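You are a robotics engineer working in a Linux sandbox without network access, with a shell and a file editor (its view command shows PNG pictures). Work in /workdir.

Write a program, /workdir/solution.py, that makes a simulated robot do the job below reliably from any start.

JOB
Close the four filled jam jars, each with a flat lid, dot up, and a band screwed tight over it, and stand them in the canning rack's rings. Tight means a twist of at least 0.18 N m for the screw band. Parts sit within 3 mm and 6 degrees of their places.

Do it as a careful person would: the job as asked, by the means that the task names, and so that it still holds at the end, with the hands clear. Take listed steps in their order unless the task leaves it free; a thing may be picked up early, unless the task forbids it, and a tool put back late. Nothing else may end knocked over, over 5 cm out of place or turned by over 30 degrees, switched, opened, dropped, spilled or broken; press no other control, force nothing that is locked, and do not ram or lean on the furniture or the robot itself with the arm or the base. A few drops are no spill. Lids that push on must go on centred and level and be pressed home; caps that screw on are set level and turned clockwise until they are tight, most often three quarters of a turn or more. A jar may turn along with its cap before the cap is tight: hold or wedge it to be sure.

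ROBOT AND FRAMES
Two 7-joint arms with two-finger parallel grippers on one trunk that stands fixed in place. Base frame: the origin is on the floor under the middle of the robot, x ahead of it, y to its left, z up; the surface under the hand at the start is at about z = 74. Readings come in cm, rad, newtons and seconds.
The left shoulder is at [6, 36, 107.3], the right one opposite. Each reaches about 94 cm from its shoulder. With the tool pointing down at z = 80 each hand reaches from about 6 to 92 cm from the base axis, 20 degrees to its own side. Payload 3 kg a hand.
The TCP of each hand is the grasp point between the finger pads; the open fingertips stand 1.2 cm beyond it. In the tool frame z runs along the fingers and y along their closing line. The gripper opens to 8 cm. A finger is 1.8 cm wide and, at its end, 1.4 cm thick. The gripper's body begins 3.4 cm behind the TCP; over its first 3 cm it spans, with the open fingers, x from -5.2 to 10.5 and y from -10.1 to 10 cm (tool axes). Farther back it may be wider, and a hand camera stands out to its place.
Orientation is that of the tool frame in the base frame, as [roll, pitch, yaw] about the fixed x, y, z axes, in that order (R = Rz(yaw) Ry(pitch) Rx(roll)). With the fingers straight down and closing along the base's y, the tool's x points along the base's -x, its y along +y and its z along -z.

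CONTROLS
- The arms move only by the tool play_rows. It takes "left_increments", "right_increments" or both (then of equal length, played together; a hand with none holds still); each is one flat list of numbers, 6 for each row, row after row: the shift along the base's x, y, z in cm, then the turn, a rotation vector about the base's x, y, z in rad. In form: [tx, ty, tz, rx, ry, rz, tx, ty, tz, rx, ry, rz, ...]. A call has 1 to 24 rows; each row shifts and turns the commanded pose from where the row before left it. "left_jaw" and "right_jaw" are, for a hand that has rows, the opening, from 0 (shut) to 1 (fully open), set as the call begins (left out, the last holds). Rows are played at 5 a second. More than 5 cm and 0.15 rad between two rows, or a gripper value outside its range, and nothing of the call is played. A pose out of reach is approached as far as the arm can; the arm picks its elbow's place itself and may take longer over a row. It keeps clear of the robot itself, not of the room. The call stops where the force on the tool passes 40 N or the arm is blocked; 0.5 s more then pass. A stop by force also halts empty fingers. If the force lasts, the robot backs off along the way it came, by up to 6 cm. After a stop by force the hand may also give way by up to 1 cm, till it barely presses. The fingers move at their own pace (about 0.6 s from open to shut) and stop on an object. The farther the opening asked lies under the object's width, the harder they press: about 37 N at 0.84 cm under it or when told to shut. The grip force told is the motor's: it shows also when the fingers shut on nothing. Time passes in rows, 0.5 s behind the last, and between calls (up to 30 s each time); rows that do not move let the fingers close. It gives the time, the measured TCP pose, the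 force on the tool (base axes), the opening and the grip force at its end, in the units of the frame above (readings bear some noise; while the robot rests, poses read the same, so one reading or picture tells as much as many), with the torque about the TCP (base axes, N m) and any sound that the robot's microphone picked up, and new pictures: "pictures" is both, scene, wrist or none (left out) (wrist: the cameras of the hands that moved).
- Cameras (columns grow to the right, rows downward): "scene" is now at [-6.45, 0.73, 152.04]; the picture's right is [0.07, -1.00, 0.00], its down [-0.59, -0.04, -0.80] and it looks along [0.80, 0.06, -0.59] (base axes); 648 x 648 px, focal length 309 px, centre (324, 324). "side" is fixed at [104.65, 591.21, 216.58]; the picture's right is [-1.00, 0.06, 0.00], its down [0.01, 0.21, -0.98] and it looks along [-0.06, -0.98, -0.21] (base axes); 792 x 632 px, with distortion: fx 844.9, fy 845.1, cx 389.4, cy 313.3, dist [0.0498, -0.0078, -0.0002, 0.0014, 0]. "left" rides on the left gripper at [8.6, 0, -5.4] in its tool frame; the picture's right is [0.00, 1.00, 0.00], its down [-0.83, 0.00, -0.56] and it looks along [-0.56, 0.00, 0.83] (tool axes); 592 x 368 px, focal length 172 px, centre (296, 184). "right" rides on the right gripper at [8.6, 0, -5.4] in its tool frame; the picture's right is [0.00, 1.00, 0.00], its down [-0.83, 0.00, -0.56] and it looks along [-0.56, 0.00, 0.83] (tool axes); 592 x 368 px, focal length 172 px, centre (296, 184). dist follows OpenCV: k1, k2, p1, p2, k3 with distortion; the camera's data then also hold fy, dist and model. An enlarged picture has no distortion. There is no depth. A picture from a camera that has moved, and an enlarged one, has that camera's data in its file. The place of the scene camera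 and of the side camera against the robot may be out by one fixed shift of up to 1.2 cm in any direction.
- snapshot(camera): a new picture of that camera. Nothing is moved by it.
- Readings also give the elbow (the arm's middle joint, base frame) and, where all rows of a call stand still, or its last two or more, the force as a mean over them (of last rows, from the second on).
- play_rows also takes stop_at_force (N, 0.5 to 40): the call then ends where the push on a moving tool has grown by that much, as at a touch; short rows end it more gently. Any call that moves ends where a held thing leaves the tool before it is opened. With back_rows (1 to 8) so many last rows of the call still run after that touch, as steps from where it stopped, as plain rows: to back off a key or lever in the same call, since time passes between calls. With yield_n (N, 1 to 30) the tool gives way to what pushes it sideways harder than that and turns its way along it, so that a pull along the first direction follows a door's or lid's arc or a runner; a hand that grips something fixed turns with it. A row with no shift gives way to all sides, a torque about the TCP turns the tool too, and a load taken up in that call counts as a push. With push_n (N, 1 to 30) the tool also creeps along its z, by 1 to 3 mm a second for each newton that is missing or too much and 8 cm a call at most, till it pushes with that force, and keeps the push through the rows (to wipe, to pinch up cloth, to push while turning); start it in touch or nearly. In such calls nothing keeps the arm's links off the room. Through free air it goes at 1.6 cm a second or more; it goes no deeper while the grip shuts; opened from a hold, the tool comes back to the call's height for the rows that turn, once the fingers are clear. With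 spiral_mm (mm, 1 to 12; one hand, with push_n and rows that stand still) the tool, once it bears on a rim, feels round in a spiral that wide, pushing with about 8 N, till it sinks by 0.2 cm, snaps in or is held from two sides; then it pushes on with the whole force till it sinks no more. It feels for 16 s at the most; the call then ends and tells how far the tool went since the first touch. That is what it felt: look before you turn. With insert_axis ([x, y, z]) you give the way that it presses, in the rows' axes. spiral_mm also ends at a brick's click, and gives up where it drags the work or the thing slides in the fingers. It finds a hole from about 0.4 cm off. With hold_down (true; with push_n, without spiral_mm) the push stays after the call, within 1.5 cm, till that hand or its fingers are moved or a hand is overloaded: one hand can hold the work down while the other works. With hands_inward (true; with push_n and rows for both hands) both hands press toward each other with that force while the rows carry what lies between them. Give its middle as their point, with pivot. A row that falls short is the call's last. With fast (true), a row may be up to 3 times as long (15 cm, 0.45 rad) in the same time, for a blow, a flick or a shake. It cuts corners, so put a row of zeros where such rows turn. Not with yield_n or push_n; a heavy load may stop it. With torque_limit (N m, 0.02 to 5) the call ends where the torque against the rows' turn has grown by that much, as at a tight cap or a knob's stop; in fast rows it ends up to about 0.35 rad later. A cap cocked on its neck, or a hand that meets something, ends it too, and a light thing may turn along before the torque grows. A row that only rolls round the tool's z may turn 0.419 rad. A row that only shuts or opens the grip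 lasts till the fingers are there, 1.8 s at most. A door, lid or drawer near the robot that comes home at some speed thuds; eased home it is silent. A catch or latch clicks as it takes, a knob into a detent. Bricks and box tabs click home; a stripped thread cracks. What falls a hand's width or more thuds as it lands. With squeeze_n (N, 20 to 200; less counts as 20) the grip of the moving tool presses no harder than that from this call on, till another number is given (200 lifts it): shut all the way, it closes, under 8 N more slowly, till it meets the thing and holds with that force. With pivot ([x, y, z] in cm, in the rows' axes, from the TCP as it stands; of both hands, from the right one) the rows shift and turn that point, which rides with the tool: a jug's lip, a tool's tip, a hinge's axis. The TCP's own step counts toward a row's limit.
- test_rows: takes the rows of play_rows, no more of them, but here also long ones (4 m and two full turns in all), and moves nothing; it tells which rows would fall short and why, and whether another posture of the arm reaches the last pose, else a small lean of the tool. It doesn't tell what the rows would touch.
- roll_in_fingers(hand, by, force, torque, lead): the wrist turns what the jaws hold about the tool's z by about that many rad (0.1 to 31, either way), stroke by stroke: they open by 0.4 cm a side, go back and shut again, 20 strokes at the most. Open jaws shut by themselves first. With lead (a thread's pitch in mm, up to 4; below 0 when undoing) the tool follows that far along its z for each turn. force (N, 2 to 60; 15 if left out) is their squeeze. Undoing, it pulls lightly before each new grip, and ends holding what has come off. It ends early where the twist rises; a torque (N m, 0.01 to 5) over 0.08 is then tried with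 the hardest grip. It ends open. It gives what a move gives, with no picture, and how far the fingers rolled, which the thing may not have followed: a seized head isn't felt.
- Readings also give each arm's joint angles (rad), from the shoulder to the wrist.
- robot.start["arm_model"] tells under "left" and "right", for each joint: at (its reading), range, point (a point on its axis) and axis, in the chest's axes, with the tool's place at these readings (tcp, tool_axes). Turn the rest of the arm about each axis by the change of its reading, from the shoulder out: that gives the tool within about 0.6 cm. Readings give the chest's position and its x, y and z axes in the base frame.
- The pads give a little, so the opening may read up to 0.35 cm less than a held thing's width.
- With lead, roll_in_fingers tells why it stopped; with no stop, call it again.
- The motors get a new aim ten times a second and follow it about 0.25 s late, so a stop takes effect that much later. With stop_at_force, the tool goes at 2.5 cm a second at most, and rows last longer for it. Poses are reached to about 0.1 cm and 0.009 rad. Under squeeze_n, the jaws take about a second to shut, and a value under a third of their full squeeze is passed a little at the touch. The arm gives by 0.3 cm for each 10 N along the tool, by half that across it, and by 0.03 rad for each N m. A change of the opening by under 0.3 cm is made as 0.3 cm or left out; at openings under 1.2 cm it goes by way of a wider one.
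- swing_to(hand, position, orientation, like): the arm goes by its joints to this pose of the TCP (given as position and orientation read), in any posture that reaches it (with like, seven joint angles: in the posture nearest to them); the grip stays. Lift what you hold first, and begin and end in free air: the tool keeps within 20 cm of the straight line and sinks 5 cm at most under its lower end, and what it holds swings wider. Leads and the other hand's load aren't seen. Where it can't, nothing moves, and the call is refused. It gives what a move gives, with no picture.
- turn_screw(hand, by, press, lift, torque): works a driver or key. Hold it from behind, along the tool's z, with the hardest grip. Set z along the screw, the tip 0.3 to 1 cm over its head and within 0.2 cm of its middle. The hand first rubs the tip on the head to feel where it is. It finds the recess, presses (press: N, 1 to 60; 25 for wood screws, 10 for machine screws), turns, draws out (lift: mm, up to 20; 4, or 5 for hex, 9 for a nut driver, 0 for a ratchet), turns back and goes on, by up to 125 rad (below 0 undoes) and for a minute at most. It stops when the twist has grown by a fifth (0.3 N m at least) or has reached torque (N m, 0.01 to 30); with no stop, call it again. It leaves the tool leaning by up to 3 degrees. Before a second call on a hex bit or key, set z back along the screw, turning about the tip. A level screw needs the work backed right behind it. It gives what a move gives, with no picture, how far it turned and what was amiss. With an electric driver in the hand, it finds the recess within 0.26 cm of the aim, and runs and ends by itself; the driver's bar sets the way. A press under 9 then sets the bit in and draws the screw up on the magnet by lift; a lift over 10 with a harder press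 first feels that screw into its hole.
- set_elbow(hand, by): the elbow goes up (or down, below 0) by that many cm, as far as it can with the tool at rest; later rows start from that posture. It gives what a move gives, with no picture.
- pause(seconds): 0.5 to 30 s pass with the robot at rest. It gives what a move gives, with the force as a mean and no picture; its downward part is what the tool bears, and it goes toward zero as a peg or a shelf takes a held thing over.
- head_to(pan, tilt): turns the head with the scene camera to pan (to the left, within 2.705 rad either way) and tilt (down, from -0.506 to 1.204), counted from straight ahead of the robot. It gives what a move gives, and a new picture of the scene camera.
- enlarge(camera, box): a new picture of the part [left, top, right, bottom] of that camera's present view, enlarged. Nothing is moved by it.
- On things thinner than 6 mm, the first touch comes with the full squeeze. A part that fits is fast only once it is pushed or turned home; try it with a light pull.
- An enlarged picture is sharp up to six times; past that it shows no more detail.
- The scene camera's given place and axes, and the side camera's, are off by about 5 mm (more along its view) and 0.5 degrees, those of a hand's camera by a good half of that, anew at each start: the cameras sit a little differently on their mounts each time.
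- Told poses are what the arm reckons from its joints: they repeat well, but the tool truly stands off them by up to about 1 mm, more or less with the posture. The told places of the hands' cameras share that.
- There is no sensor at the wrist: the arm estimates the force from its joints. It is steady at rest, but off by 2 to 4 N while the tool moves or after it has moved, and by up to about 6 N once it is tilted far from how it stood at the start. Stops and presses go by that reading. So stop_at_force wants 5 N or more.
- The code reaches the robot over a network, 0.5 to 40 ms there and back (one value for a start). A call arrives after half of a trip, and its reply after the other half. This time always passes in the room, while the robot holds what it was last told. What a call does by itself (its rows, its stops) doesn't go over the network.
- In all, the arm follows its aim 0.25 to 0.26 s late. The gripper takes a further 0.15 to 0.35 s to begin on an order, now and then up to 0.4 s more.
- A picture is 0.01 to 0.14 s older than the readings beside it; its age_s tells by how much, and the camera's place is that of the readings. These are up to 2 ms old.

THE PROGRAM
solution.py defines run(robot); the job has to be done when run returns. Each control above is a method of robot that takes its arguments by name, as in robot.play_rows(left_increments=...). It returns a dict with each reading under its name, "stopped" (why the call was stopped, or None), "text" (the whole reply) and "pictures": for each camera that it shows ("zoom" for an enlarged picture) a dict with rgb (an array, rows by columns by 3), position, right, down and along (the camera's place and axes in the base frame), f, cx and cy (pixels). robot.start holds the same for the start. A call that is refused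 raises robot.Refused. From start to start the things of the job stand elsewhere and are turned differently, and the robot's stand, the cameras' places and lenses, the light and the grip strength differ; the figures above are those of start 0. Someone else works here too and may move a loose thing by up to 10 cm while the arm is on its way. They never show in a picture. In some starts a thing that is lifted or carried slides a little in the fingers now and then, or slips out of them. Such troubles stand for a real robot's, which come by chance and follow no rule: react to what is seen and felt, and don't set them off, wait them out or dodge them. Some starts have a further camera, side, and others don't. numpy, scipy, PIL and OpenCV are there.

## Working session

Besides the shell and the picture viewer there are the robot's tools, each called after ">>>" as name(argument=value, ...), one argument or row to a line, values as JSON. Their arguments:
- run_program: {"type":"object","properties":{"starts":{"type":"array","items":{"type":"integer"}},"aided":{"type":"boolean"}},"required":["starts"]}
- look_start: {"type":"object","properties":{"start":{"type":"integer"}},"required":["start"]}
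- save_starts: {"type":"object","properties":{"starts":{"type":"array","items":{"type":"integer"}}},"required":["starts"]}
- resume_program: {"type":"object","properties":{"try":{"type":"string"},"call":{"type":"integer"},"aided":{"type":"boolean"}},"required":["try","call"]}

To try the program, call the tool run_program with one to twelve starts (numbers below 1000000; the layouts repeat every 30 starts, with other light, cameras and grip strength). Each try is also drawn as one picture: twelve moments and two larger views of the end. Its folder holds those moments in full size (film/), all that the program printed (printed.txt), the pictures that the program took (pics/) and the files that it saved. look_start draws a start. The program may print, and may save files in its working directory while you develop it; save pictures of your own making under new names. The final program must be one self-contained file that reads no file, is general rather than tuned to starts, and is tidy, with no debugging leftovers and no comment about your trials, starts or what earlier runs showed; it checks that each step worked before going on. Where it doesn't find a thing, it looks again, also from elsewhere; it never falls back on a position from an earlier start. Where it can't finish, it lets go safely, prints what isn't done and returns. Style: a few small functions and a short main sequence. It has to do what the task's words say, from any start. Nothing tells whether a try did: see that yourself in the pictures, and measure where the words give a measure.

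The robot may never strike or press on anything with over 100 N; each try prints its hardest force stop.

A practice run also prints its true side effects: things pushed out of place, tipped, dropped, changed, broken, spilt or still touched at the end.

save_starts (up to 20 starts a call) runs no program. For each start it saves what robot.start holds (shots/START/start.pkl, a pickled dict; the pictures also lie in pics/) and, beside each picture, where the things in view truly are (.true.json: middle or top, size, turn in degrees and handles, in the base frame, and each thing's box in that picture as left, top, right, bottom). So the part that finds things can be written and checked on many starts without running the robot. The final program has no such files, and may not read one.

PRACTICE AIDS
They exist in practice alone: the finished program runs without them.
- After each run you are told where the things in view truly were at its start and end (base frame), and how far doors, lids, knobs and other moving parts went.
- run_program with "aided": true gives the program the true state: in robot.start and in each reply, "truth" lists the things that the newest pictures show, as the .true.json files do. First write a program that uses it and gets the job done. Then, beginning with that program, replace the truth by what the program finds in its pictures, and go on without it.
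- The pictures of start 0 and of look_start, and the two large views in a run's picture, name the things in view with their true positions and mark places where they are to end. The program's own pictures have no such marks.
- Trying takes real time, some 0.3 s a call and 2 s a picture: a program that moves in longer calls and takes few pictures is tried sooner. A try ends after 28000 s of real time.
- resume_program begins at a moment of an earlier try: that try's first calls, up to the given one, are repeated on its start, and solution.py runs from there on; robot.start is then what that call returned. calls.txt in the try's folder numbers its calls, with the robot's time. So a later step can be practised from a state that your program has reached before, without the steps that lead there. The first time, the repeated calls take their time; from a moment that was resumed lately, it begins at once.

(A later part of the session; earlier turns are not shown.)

```bash
cd /workdir && ls && cat mk.sh && wc -l src/*.py && cat src/a_head.py src/c_arm.py
```

```text
exp
grid.py
handgrid.py
lg.sh
mk.sh
mont.py
pics
runs
shots
show_truth.py
solution.py
src
src_bak4
start0
v
#!/bin/sh
cd /workdir; cat src/a_head.py src/b_vision.py src/c_arm.py src/d_bench.py src/e_job.py > solution.py
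[ "$1" = final ] || cat exp/dev.py >> solution.py
python3 -c "exec(open('solution.py').read())" && wc -l solution.py
  160 src/a_head.py
  310 src/b_vision.py
  193 src/c_arm.py
  125 src/d_bench.py
  212 src/e_job.py
 1000 total
"""Closes four jam jars and stands them in the canning rack.

Each jar is stood on a free spot of the board, gets its lid and its band, is
screwed tight while it is pressed down, and is then carried to a ring. All
places come from the hand cameras. Lengths are in cm, angles in rad.
"""
from contextlib import suppress
from dataclasses import dataclass, replace
from functools import partial

import cv2
import numpy as np
from scipy.optimize import least_squares
from scipy.spatial.transform import Rotation

UP = np.array([0.0, 0.0, 1.0])
DOWN = np.diag([-1.0, 1.0, -1.0])
TABLE = 74.0
BOARD = TABLE + 0.8
PLATE = BOARD + 0.7

# Half sections as (radius, height), counted from the middle of the top face.
SECTION = {
    "jar": [(2.32, 0.0), (2.32, -1.3), (2.7, -2.0), (2.7, -6.5), (2.33, -6.8)],
    "lid": [(2.35, 0.0), (2.35, -0.45)],
    "band": [(2.5, 0.0), (2.65, -0.16), (2.67, -1.41)],
    "ring": [(3.0, 2.25), (3.25, 2.25)],
}
JAM = [(2.1, -0.68), (2.1, -1.3), (2.46, -2.1), (2.46, -5.7), (2.3, -6.33)]
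MOUTH = [(2.1, 0.0), (2.1, -0.68)]
LIP = [(1.94, 0.0), (1.94, -0.15)]
RINGS = np.array([(x, y, 0.0) for x in (-4.41, 4.41) for y in (-4.41, 4.41)])
HOLES = np.vstack([RINGS, [(0, 0, 0)]] + [[(d, 0, 0), (0, d, 0)] for d in (-7.82, -3.61, 3.61, 7.82)])
HANDLES = np.array([(x, y, 3.9) for x in (-10.7, 10.7) for y in np.linspace(-1.8, 1.8, 7)])

# How far over the jar's rim the top of a lid, of a tight band and of a loose band lies.
LID_RISE, TIGHT_RISE, LOOSE_RISE = 0.28, 0.4, 0.9

# The twist that a band has to resist, in N m; it is well over the least that counts as tight.
TWIST = 0.25

# The part of the table that is mapped, seen from above.
CELL = 0.25
GRID = np.stack(np.meshgrid(np.arange(48, 102, CELL), np.arange(-62, 62, CELL), 0, indexing="ij"), -1)[:, :, 0]

# How far a thing may be from where it is thought to be: three shifts, then three turns.
ANY_WAY = (0.4, 0.4, 0.3, 0.12, 0.12, 0.08)
IN_HAND = (0.3, 0.3, 0.3, 0.06, 0.06, 0.06)
LEVEL = (0.3, 0.3, 0.2, 0.0, 0.0, 0.0)
IN_PLANE = (0.3, 0.3, 0.0, 0.0, 0.0, 0.0)

MARGINS = (0.25, 0.75, 1.5)
HOVER = 7.5 * UP
RANDOM = np.random.default_rng(0)


@dataclass(frozen=True)
class Part:
    """How a kind of part is looked at and held."""
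    size: float             # half the width of a close picture
    sure: float             # the least match that counts as seen
    width: float = 0.0      # between the pads
    depth: float = 0.0      # of the pads' touch under its top
    back: tuple = (0, 0)    # of the TCP behind that touch, upright and on top of that when leaning
    give: float = 0.0       # how much higher it may be gripped
    skew: float = 0.0       # how far the closing line may be from level
    squeeze: float = 0.0
    play: float = 0.35      # how much higher than its goal the hand may stop
    leans: tuple = ()


PARTS = {
    "jar": Part(5.5, 0.25, 5.35, 2.5, (0.3, 0.7), 0.4, 0.1, 35, 0.35,
                (0, 0.15, 0.3, 0.45, 0.6, 0.8, 1.05, -0.25, -0.45, -0.6)),
    "lid": Part(3.2, 0.55, 4.62, 0.3, (0.55, 0), 0.9, 0.3, 20, 1.3, (0, 0.15, 0.3, 0.45, 0.6)),
    "band": Part(3.8, 0.45, 5.3, 0.55, (0.68, 0), 0.5, 0.32, 25, 0.22, (0, 0.15, 0.3, 0.45, 0.6)),
    "ring": Part(3.0, 0.5),
}
FOOT_LEANS = (1.9, 2.1, 2.3, 2.5)   # for a lying jar that is taken by its foot


class Trouble(Exception):
    """A step did not work out; the table has to be looked at anew."""


# ------------------------------------------------------------------ geometry

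def unit(vectors):
    return vectors / np.maximum(np.linalg.norm(vectors, axis=-1, keepdims=True), 1e-9)


def turn(vector):
    return Rotation.from_rotvec(vector).as_matrix()


def tipping(start, end):
    """The shortest turn, as a rotation vector, that takes one direction to another."""
    hinge = np.cross(start, end)
    return unit(hinge) * np.arctan2(np.linalg.norm(hinge, axis=-1), end @ start)[..., None]


def spokes(count):
    angle = np.arange(count) * 2 * np.pi / count
    return np.stack([np.cos(angle), np.sin(angle), 0 * angle], 1)


def apart(one, other):
    """The distance between places as seen from above."""
    return np.linalg.norm((one - other)[..., :2], axis=-1)


@dataclass(eq=False)
class Thing:
    """A part, given by the middle of its top face and its own axes.

    A jar has one layer on it with its lid, and two with its band as well.
    """
    kind: str
    top: np.ndarray
    frame: np.ndarray
    match: float = 0.0
    layers: int = 0

    @property
    def axis(self):
        return self.frame[:, 2]

    @property
    def tilt(self):
        return np.arccos(np.clip(self.axis[2], -1, 1))

    @property
    def middle(self):
        return self.top - 3.4 * self.axis * (self.kind == "jar")

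    def at(self, points):
        return self.top + np.asarray(points) @ self.frame.T

    def over(self, place):
        """The thing moved sideways to a place."""
        return replace(self, top=np.r_[place[:2], self.top[2]])

    def surface(self, count=80):
        """Points all over the thing; of the rack, those of its handles."""
        if self.kind == "rack":
            return self.at(np.vstack([HANDLES, HANDLES * [0.94, 1.2, 1]]))
        section = np.array([(0, 0)] + SECTION[self.kind])
        line = np.linspace(section[:-1], section[1:], count // 4).reshape(-1, 1, 2)
        return self.at((line[..., :1] * spokes(count) + line[..., 1:] * UP).reshape(-1, 3))


def level(kind, top, axis=UP, **more):
    return Thing(kind, np.array(top, float), turn(tipping(UP, axis)), **more)


def cells(points):
    """The rows and columns of the map under some places."""
    index = np.round((points[..., :2] - GRID[0, 0, :2]) / CELL).astype(int)
    return tuple(np.moveaxis(np.clip(index, 0, np.subtract(GRID.shape[:2], 1)), -1, 0))


# -------------------------------------------------------------------- moving

def block(xs, ys, zs):
    """Points about 1 cm apart on the faces of a box."""
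    lines = [np.linspace(low, high, int(high - low) + 2) for low, high in (xs, ys, zs)]
    grid = np.stack(np.meshgrid(*lines), -1).reshape(-1, 3)
    return grid[((grid == grid.min(0)) | (grid == grid.max(0))).any(1)]


# The hand in its tool frame: palm (two steps), box on its back, camera and wrist.
HAND = np.vstack([block((-2.4, 2.4), (-10.1, 10.1), (-4.3, -3.4)),
                  block((-3.2, 3.2), (-10.1, 10.1), (-6.3, -5.4)),
                  block((-5.2, -3.2), (-2.2, 2.2), (-8.5, -4.5)),
                  block((6.5, 11.0), (-2.2, 2.2), (-9.0, -4.5))]
                 + [4.5 * spokes(16) - depth * UP for depth in (10, 15, 21)])
FINGER = block((-0.9, 0.9), (0.0, 1.4), (-0.7, 1.2))
CAMERA = np.array([8.6, 0.0, -5.4])
CAMERA_AXES = np.array([[0, -0.827, -0.5624], [1, 0, 0], [0, -0.5624, 0.827]])


def hand_points(opening):
    finger = FINGER + [0, opening / 2, 0]
    return np.vstack([HAND, finger, finger * [1, -1, 1]])


def tool(yaw, lean=0.0):
    """The fingers-down frame, with the camera's side raised by lean, then turned by yaw."""
    return turn(np.multiply.outer(yaw, UP)) @ DOWN @ turn([0, lean, 0])


class Arm:
    """One arm with its gripper and its camera."""

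    def __init__(self, robot, side):
        self.robot, self.side = robot, side
        self.sign = 1 if side == "left" else -1
        self.shoulder = np.array([6.0, 36.0 * self.sign, 107.3])
        self.posture = robot.start[side + "_joint angles"]
        self.mount = np.zeros(6)
        self.green = None
        self.load, self.origin = None, None
        self.read(robot.start)

    def read(self, reply):
        self.place = np.array(reply[self.side + "_position"])
        self.frame = Rotation.from_euler("xyz", reply[self.side + "_orientation"]).as_matrix()
        self.pose = self.aim = self.place, self.frame
        self.width = reply[self.side + "_width"]
        return reply.get("stopped")

    def bearing(self, place):
        offset = place - self.shoulder
        return np.arctan2(offset[..., 1], offset[..., 0])

    def angles(self, place, frame):
        """A frame as its tipping from straight down, and its roll from the middle of the wrist's range."""
        swing = tipping(-UP, frame[..., 2])
        upright = turn(-swing) @ frame @ DOWN
        middle = self.bearing(place) - 0.785 * self.sign
        roll = np.arctan2(upright[..., 1, 0], upright[..., 0, 0]) - middle
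        return swing, (roll + np.pi) % (2 * np.pi) - np.pi, middle

    def wrist(self, place, frame):
        """Where the wrist joint is: behind the tool and off its axis toward the shoulder."""
        along = frame[..., 2]
        inward = np.cross(along, np.cross(self.shoulder - place, along))
        return place - 20.7 * along + 8.8 * unit(inward)

    def spare(self, place, frame):
        """The reach that is left at a pose; below nought where it cannot be taken."""
        stretch = np.linalg.norm(self.wrist(place, frame) - self.shoulder, axis=-1)
        return np.where(abs(self.angles(place, frame)[1]) < 2.6, 71.6 - stretch, -1)

    def path(self, start, end, shift=4.0, twist=0.14):
        """Poses on the way from one to another, about so far from each other."""
        ends = []
        for pose in start, end:
            swing, roll, middle = self.angles(*pose)
            ends.append(np.r_[pose[0], swing, roll + middle])
        span = ends[1] - ends[0]
        count = max(np.linalg.norm(span[:3]) / shift, (np.linalg.norm(span[3:6]) + abs(span[6])) / twist)
        steps = np.linspace(*ends, int(count) + 2)
        return steps[:, :3], turn(steps[:, 3:6]) @ tool(steps[:, 6])

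    def rows(self, *way):
        places, frames = self.path(*way)
        turns = Rotation.from_matrix(frames[1:] @ frames[:-1].transpose(0, 2, 1)).as_rotvec()
        return np.hstack([np.diff(places, axis=0), turns])

    def reaches(self, *poses):
        """Asks the robot whether the arm gets through these poses."""
        rows = np.vstack([self.rows(*leg, 20, 0.7) for leg in zip((self.pose,) + poses, poses)])
        try:
            reply = self.robot.test_rows(**{self.side + "_increments": rows.ravel().tolist()})
        except self.robot.Refused:
            return False
        return "fall short" not in reply["text"]

    def play(self, rows, opening=None, **options):
        """Plays rows and tells why they were stopped, if they were."""
        if opening is not None:
            options[self.side + "_jaw"] = min(1.0, opening / 8)
        for first in range(0, len(rows), 24):
            options[self.side + "_increments"] = np.ravel(rows[first:first + 24]).tolist()
            stopped = self.read(self.robot.play_rows(**options))
            if stopped:
                return stopped

    def move(self, place, frame=None, within=0.4, **options):
        """Goes through free air to a pose, correcting until it is so near.

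        Rows count from the pose last aimed at, so that small misses do not add up.
        """
        frame = self.aim[1] if frame is None else frame
        for _ in range(3):
            stopped = self.play(np.vstack([self.rows(self.aim, (place, frame)), np.zeros(6)]), **options)
            if stopped:
                raise Trouble(f"the {self.side} arm was stopped: {stopped}")
            miss = np.linalg.norm(place - self.place) + 2 * np.linalg.norm(frame - self.frame)
            if miss < within:
                self.aim = place, frame
                return
        if miss > 0.6:
            raise Trouble(f"the {self.side} arm fell short")

    def feel(self, drop):
        """Sinks until the hand meets something; tells whether it did."""
        rows = self.rows(self.aim, (self.aim[0] - drop * UP, self.aim[1]), 0.1)
        return bool(self.play(rows, stop_at_force=7))

    def jaws(self, opening, **options):
        aim = self.aim
        self.play(np.zeros((5, 6)), opening, **options)
        self.aim = aim

    def view(self, box):
        box = np.clip(box, 0, [592, 368, 592, 368]).astype(int).tolist()
        return View(self.robot.enlarge(camera=self.side, box=box)["pictures"]["zoom"], self)

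    def look(self, point, radius):
        """An enlarged picture of what lies round a point."""
        ray = ((point - self.place) @ self.frame - CAMERA) @ CAMERA_AXES
        centre, half = 172 * ray[:2] / ray[2] + [296, 184], 172 * radius / ray[2]
        return self.view(np.r_[centre - half, centre + half])

    def locate(self, thing, spread, others=()):
        """Looks closely at a thing where it is thought to be; gives it as it is seen, and the view."""
        view = self.look(thing.middle, PARTS[thing.kind].size)
        seen = refit(thing, [view, *others], spread)
        if fit(seen, [view], spread, ()).match < PARTS[thing.kind].sure:
            raise Trouble(f"a {thing.kind} is not where it was")
        return seen, view

    def held(self):
        """The thing in the fingers, where it is now."""
        return replace(self.load, top=self.place + self.frame @ self.load.top, frame=self.frame @ self.load.frame)

    def hold(self, thing):
        self.load = replace(thing, top=(thing.top - self.place) @ self.frame, frame=self.frame.T @ thing.frame)

    def scan(self, offset):
        """Three views of its side of the table."""
        views = []
        for eye, frame in ((50, 24, 112), DOWN), ((75, 38, 115), tool(np.pi, 0.35)), ((75, 12, 115), tool(np.pi, 0.35)):
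            self.move(np.multiply(eye, [1, self.sign, 1]) + offset - frame @ CAMERA, frame)
            views.append(self.view([96, 0, 496, 248]))
        if self.green is None:
            self.green = views[-1].balance()
        self.park()
        return views

    def circle(self, point):
        """Four views of a point from different sides."""
        views, bearing = [], self.bearing(point)
        for aside, lean, roll, distance in (0, 0.5, 2.9, 20), (0, 0.5, 1.3, 20), (0, 0.5, -0.3, 20), (0.5, 0.3, 1.5, 16):
            outward = bearing + aside * self.sign
            frame = turn([lean * np.sin(outward), -lean * np.cos(outward), 0]) @ tool(bearing - roll * self.sign)
            self.move(point - distance * frame[:, 2], frame)
            views.append(self.look(point, 9.5))
        self.park()
        return views

    def park(self):
        """Rises, draws back to its own side and takes its first posture again."""
        home = np.array([38.0, 46.0 * self.sign, 104.0])
        if np.linalg.norm(self.place - home) > 1:
            if self.place[2] < 94:
                self.play(self.rows(self.aim, (np.r_[self.place[:2], 94], self.frame)))
            self.move(home, DOWN)
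            self.read(self.robot.swing_to(hand=self.side, position=home.tolist(),
                                          orientation=[np.pi, 0, np.pi], like=self.posture))
```

```bash
cd /workdir && cat src/d_bench.py src/e_job.py
```

```text
# ------------------------------------------------------------------ planning

@dataclass
class Plan:
    """Which arm takes a thing in which pose, and in which pose it leaves it at its goal."""
    score: float
    arm: Arm
    thing: Thing
    take: tuple
    goal: Thing
    give: tuple


def gaps(points, heights):
    """For each set of points, how far it stays over a map of heights."""
    return (points[..., 2] - heights[cells(points)]).min(-1)


def best_grip(arm, thing, lean, maps):
    """The best pose round a thing with the tool leaning so far from its axis, and its score."""
    part = PARTS[thing.kind]
    yaws = np.arctan2(thing.axis[1], thing.axis[0]) + np.arange(36) * np.pi / 18
    frames = turn(tipping(UP, thing.axis)) @ tool(yaws, lean)
    depth = part.depth if np.cos(lean) > 0 else 6.8 - part.depth
    places = thing.top - depth * thing.axis - np.dot(part.back, [1, abs(np.sin(lean))]) * frames[..., 2]
    points = places[:, None] + hand_points(part.width + 1.4) @ frames.transpose(0, 2, 1)
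    room = np.array([gaps(points, heights) for heights in maps])
    lift = np.clip(0.2 - room[0], 0, part.give)
    room = (room + lift > 0.1).sum(0)
    spare, skew = arm.spare(places, frames), abs(frames[:, 2, 1])
    score = (room - 15 * (room < 2) + np.minimum(spare, 2) - 2 * lift - 4 * skew - 4 * (1 + frames[:, 2, 2])
             - 0.1 * abs(arm.angles(places, frames)[1]) - 0.15 * (lean != 0) - 0.5 * (lean < 0))
    score[(room == 0) | (spare < 0.3) | (skew > part.skew)] = -np.inf
    best = score.argmax()
    return score[best], (places[best] + lift[best] * UP, frames[best])


class Bench:
    """The two arms and what is known of the table."""

    def __init__(self, robot):
        self.arms = [Arm(robot, side) for side in ("left", "right")]
        self.calibrated = False
        self.doubt = 0
        self.rack, self.ground, self.things = None, None, []

    def survey(self):
        """Finds everything anew, each time from slightly different places."""
        for arm in self.arms:
            arm.park()
        offset = RANDOM.uniform(-2.5, 2.5, 3)
        views = [view for arm in self.arms for view in arm.scan(offset)]
        if not self.calibrated:
            rack = find_rack(views)
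            if rack.match < 0.2 or max(calibrate(arm, rack, arm.circle(rack.top)) for arm in self.arms) > 1.5:
                raise Trouble("the rack was not seen well")
            self.calibrated = True
        self.rack, self.ground = find_rack(views), find_ground(views)
        self.things = find_parts(views, self.ground) + [level("ring", top) for top in self.rack.at(RINGS)]

    def all(self, kind):
        return [thing for thing in self.things if thing.kind == kind]

    def on(self, place, kind):
        """The thing of a kind that is at a place, if any."""
        return next((thing for thing in self.all(kind) if apart(thing.top, place) < 1.2), None)

    def note(self, old, new):
        self.things = [thing for thing in self.things if thing is not old] + [new]
        return new

    def maps(self, margins, *without):
        """Maps of heights with everything widened by a margin, leaving out what is at some things."""
        heights = self.ground.copy()
        for thing in self.things + [self.rack]:
            if all(apart(thing.top, other.top) > 1.2 for other in without):
                points = thing.surface()
                np.maximum.at(heights, cells(points), points[:, 2] + 0.3 + 0.4 * thing.layers)
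        return [cv2.dilate(heights, disc(margin)) for margin in margins]

    def spots(self, jar):
        """A map of how good each place of the board is for closing a jar, and one of the room there."""
        heights, tall = self.maps((0, 5.2), jar)
        room = CELL * cv2.distanceTransform(np.uint8(heights == np.float32(BOARD)), cv2.DIST_L2, 5)
        reach = np.sort([apart(GRID, arm.shoulder) for arm in self.arms], axis=0)
        worth = room / (room + 3) * 6 - np.maximum(reach[0] - 73, 0) / 4 - np.maximum(reach[1] - 78, 0) / 5
        return np.float32(worth * (room > 3.1) * (tall < 80) * (reach[0] < 76) * (reach[1] < 85)), room

    def plan(self, thing, goals):
        """The best way to take a thing to one of some goals, or None."""
        if not goals:
            return None
        plans, maps = [], self.maps(MARGINS, thing)
        goal_maps = [self.maps(MARGINS, thing, goal) for goal in goals]
        for arm in self.arms:
            for lean in PARTS[thing.kind].leans if goals[0].tilt < 1 else FOOT_LEANS:
                score, take = best_grip(arm, thing, lean, maps)
                for goal, there in zip(goals, goal_maps) if score > -np.inf else ():
                    more, give = best_grip(arm, goal, lean, there)
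                    plans.append(Plan(score + more + goal.match + self.whim(), arm, thing, take, goal, give))
        for plan in sorted(plans, key=lambda plan: -plan.score)[:10]:
            over = [(place + HOVER, frame) for place, frame in (plan.take, plan.give)]
            if plan.score > -np.inf and self.alone(plan.arm).reaches(over[0], plan.take, over[1], plan.give):
                return plan

    def whim(self):
        """A chance value that grows when things fail in a row, so that other ways get tried."""
        return RANDOM.normal(0, np.clip(self.doubt - 1, 0, 2))

    def alone(self, arm):
        """Gets the other arm out of this one's way."""
        self.arms[arm is self.arms[0]].park()
        return arm

    def travel(self, arm, place, frame):
        """Goes to a pose, or as far over it as it takes to pass over all that is on the way."""
        self.alone(arm)
        points = np.vstack([hand_points(arm.width)] + ([arm.load.surface(16)] if arm.load else []))
        places, frames = arm.path((np.r_[arm.place[:2], place[2]], arm.frame), (place, frame), 1.0)
        swept = places[:, None] + points @ frames.transpose(0, 2, 1)
        height = place[2] + max(0, 0.7 - gaps(swept, self.maps([1.5])[0]).min())
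        if arm.place[2] < height - 0.3:
            arm.move(np.r_[arm.place[:2], height])
        arm.move(np.r_[place[:2], height], frame)

# ----------------------------------------------------------------- the steps

def settled(thing):
    """A thing that is seen to be nearly upright, or nearly lying, taken as quite so."""
    if abs(thing.axis[2]) < 0.2:
        return replace(thing, frame=turn(tipping(UP, unit(thing.axis * [1, 1, 0]))))
    return replace(thing, frame=np.eye(3)) if thing.tilt < 0.1 else thing


def pick(bench, plan):
    """Looks at a thing from two places and grips it; gives the plan as it then stands."""
    views = []
    for aside in 5, 0:
        arm, (place, frame) = plan.arm, plan.take
        bench.travel(arm, place + HOVER + aside * unit((arm.shoulder - place) * [1, 1, 0]), frame)
        thing, view = arm.locate(settled(plan.thing), ANY_WAY, views)
        views.append(view)
        plan = bench.plan(bench.note(plan.thing, settled(thing)), [plan.goal])
        if plan is None:
            raise Trouble(f"there is no room to grip a {thing.kind}")
    arm, (place, frame), part = plan.arm, plan.take, PARTS[plan.thing.kind]
    bench.travel(arm, place + HOVER, frame)
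    arm.move(place + HOVER / 2, frame, opening=part.width + 1.4, stop_at_force=15)
    arm.move(place, frame, 0.2, stop_at_force=15)
    arm.jaws(0, squeeze_n=part.squeeze)
    if abs(arm.width - part.width) > 0.3:
        raise Trouble(f"the fingers missed a {plan.thing.kind}")
    arm.hold(plan.thing)
    arm.origin = arm.pose
    bench.things.remove(plan.thing)
    return plan


def put(bench, plan):
    """Lines the held thing up with the jar or ring at its goal and sets it down by touch."""
    arm, (place, frame), goal = plan.arm, plan.give, plan.goal
    bench.travel(arm, place + HOVER - 12 * max(0, frame[2, 0]) * unit(frame[:, 0] * [1, 1, 0]), frame)
    base = bench.on(goal.top, "jar") or bench.on(goal.top, "ring")
    if base:
        centre = arm.locate(base, LEVEL if base.kind == "jar" else IN_PLANE)[0].top
        bench.note(base, base.over(centre))
        goal = goal.over(centre)
    arm.hold(arm.locate(arm.held(), IN_HAND)[0])
    frame = turn(tipping(arm.held().axis, goal.axis)) @ arm.frame
    place = goal.top - frame @ arm.load.top
    bench.travel(arm, place + HOVER, frame)
    play = PARTS[goal.kind].play
    arm.move(place + 3.0 * UP, frame, 0.15, stop_at_force=15)
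    arm.move(place + (play + 0.8) * UP, frame, 0.15, stop_at_force=15)
    touched = arm.feel(play + 1.5)
    if goal.kind == "band" and arm.place[2] > place[2] + play:
        arm.play(np.zeros((3, 6)), push_n=10, spiral_mm=3, insert_axis=[0, 0, -1])
    if not touched or arm.place[2] > place[2] + play:
        raise Trouble(f"a {goal.kind} did not come to rest at its height")
    release(arm)
    seen = arm.locate(goal, IN_HAND)[0]
    if np.linalg.norm(seen.middle - goal.middle) > 0.8 or seen.axis @ goal.axis < 0.99:
        raise Trouble(f"a {goal.kind} does not sit right")
    return goal


def release(arm):
    arm.jaws(arm.width + 1.4)
    arm.load = None
    arm.move(arm.place + HOVER)


def carry(bench, things, goals_for):
    """Takes one of the things to one of its goals; gives it as it is left there, or None.

    What lies near the rack's far side goes first, before jars stand in its way
    there, unless the hand has little room at it.
    """
    things = sorted(things, key=lambda thing: apart(thing.top, bench.rack.top + [8, 0, 0]) + 10 * bench.whim())
    plans = [plan for thing in things if (plan := bench.plan(thing, goals_for(thing)))]
    if plans:
        return bench.note(None, put(bench, pick(bench, max(plans, key=lambda plan: min(plan.score, 0)))))


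def standing_places(bench, jar):
    worth = bench.spots(jar)[0]
    return [level("jar", top, match=worth[cells(top)], layers=jar.layers)
            for top in peaks(worth, 0.1, BOARD + 6.8)[:4]]


def lying_places(bench, jar):
    """Ways to lay a jar down so that it can then be taken by its neck."""
    room = np.minimum(bench.spots(jar)[1], 7) - apart(GRID, np.r_[68, jar.top[1:]]) / 8
    places = [level("jar", middle + 3.4 * axis, axis, layers=jar.layers)
              for middle in peaks(np.float32(room), 2.5, BOARD + 2.7)[:2] for axis in spokes(8)[2:7]]
    onward = standing_places(bench, jar)[:2]
    return [replace(place, match=plan.score) for place in places if (plan := bench.plan(place, onward))]


def stand(bench, jars):
    """Gets one of the jars upright to where both hands can work on it."""
    for jar in jars:
        worth = bench.spots(jar)[0]
        if jar.tilt < 0.12 and worth[cells(jar.top)] > max(worth.max() - 0.6, 0):
            return bench.note(jar, level("jar", np.r_[jar.top[:2], BOARD + 6.8], layers=jar.layers))
    upright = partial(standing_places, bench)
    jar = carry(bench, jars, upright)
    if jar is None:
        lying = carry(bench, [jar for jar in jars if jar.tilt > 1], partial(lying_places, bench))
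        jar = lying and carry(bench, [lying], upright)
    if jar is None:
        raise Trouble("no jar can be stood on a free spot")
    return jar


def cover(bench, jar, kind, rise):
    """Sets a lid or a band on the jar."""
    part = carry(bench, bench.all(kind), lambda _: [level(kind, jar.top + rise * UP)])
    if part is None:
        raise Trouble(f"there is no {kind} to be had")
    bench.things.remove(part)
    jar = bench.on(part.top, "jar")
    return bench.note(jar, replace(jar, layers=jar.layers + 1))


def screw(arm, angle, count, limit):
    """Presses the band down and turns it clockwise; tells whether the twist reached the limit."""
    rows = np.vstack([np.zeros((3, 6)), np.tile([0, 0, 0, 0, 0, -angle / count], (count, 1))])
    return "torque" in (arm.play(rows, push_n=28, torque_limit=limit) or "")


def tighten(bench, jar):
    """Screws the band down stroke by stroke, until it lies low and resists the twist at once.

    The push keeps the jar from turning along until the band is tight. The thread
    takes two strokes, so only a third one can prove that.
    """
    arm = min(bench.arms, key=lambda arm: apart(arm.shoulder, jar.top))
    frame = tool(arm.angles(jar.top, DOWN)[2] + 2.4)
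    band, tight = level("band", jar.top + LOOSE_RISE * UP), False
    for strokes in range(8):
        bench.travel(arm, jar.top + HOVER, frame)
        band = arm.locate(band, [0.3, 0.3, 0.3, 0.02, 0.02, 0])[0]
        jar = bench.note(jar, jar.over(band.top))
        low = band.top[2] < jar.top[2] + TIGHT_RISE + 0.18 and band.tilt < 0.06
        if low and tight and strokes >= 3:
            return jar
        place = band.top - 0.4 * UP
        arm.move(place + 2.5 * UP, frame, opening=6.8, stop_at_force=15)
        arm.move(place, frame, 0.15, stop_at_force=15)
        arm.jaws(0, squeeze_n=200)
        if abs(arm.width - PARTS["band"].width) > 0.3:
            raise Trouble("the fingers missed a band")
        tight = low and screw(arm, 0.4, 8, TWIST)
        screw(arm, 4.4, 21, 0.65)
        jar = bench.note(jar, jar.over(arm.place))
        band = level("band", np.r_[arm.place[:2], band.top[2] - 0.15])
        release(arm)
    raise Trouble("a band did not get tight")


def stow(bench, jar):
    """Stands the closed jar in a free ring; the far rings are filled first."""
    rings = [ring.top for ring in bench.all("ring") if not bench.on(ring.top, "jar")]
    goals = [level("jar", top + 6.8 * UP, match=(top - bench.rack.top) @ [0.5, 0.1, 0] + 3, layers=2) for top in rings]
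    if not carry(bench, [jar], lambda _: goals):
        raise Trouble("no ring can be reached")


def finish_one(bench, jars):
    """Closes and stows one of the jars; one that lay on its side is only stood up, to be looked at anew."""
    lying = [jar for jar in jars if jar.tilt > 1]
    jar = stand(bench, [jar for jar in jars if jar.layers] or jars)
    if not all(other in bench.things for other in lying):
        return
    if jar.layers == 0:
        jar = cover(bench, jar, "lid", LID_RISE)
    if jar.layers == 1:
        jar = cover(bench, jar, "band", LOOSE_RISE)
    stow(bench, tighten(bench, jar))


def let_go(bench, arm):
    """Sets what the hand still holds back where it was taken, and rises clear."""
    with suppress(Trouble, arm.robot.Refused):
        if arm.load:
            arm.jaws(0)
        if arm.load and arm.width > 2:
            place, frame = arm.origin
            bench.travel(arm, place + HOVER, frame)
            arm.move(place + 3 * UP, frame, 0.2, stop_at_force=10)
            arm.feel(3.5)
    with suppress(Trouble, arm.robot.Refused):
        if arm.load or arm.place[2] < 86:
            release(arm)


def run(robot):
    bench, done = Bench(robot), []
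    for rounds_left in range(24, -1, -1):
        try:
            bench.survey()
            done = [jar for jar in bench.all("jar") if jar.layers == 2 and bench.on(jar.top, "ring")]
            if len(done) == 4 or bench.doubt > 6 or not rounds_left:
                break
            finish_one(bench, [jar for jar in bench.all("jar") if jar not in done])
            bench.doubt = 0
        except (Trouble, robot.Refused) as trouble:
            print("Looking again:", trouble)
            bench.doubt += 1
            for arm in bench.arms:
                let_go(bench, arm)
    if len(done) == 4:
        print("All four jars are closed and stand in the rack.")
    else:
        print(f"Not done: {4 - len(done)} of the four jars are not closed or not in the rack.")
```

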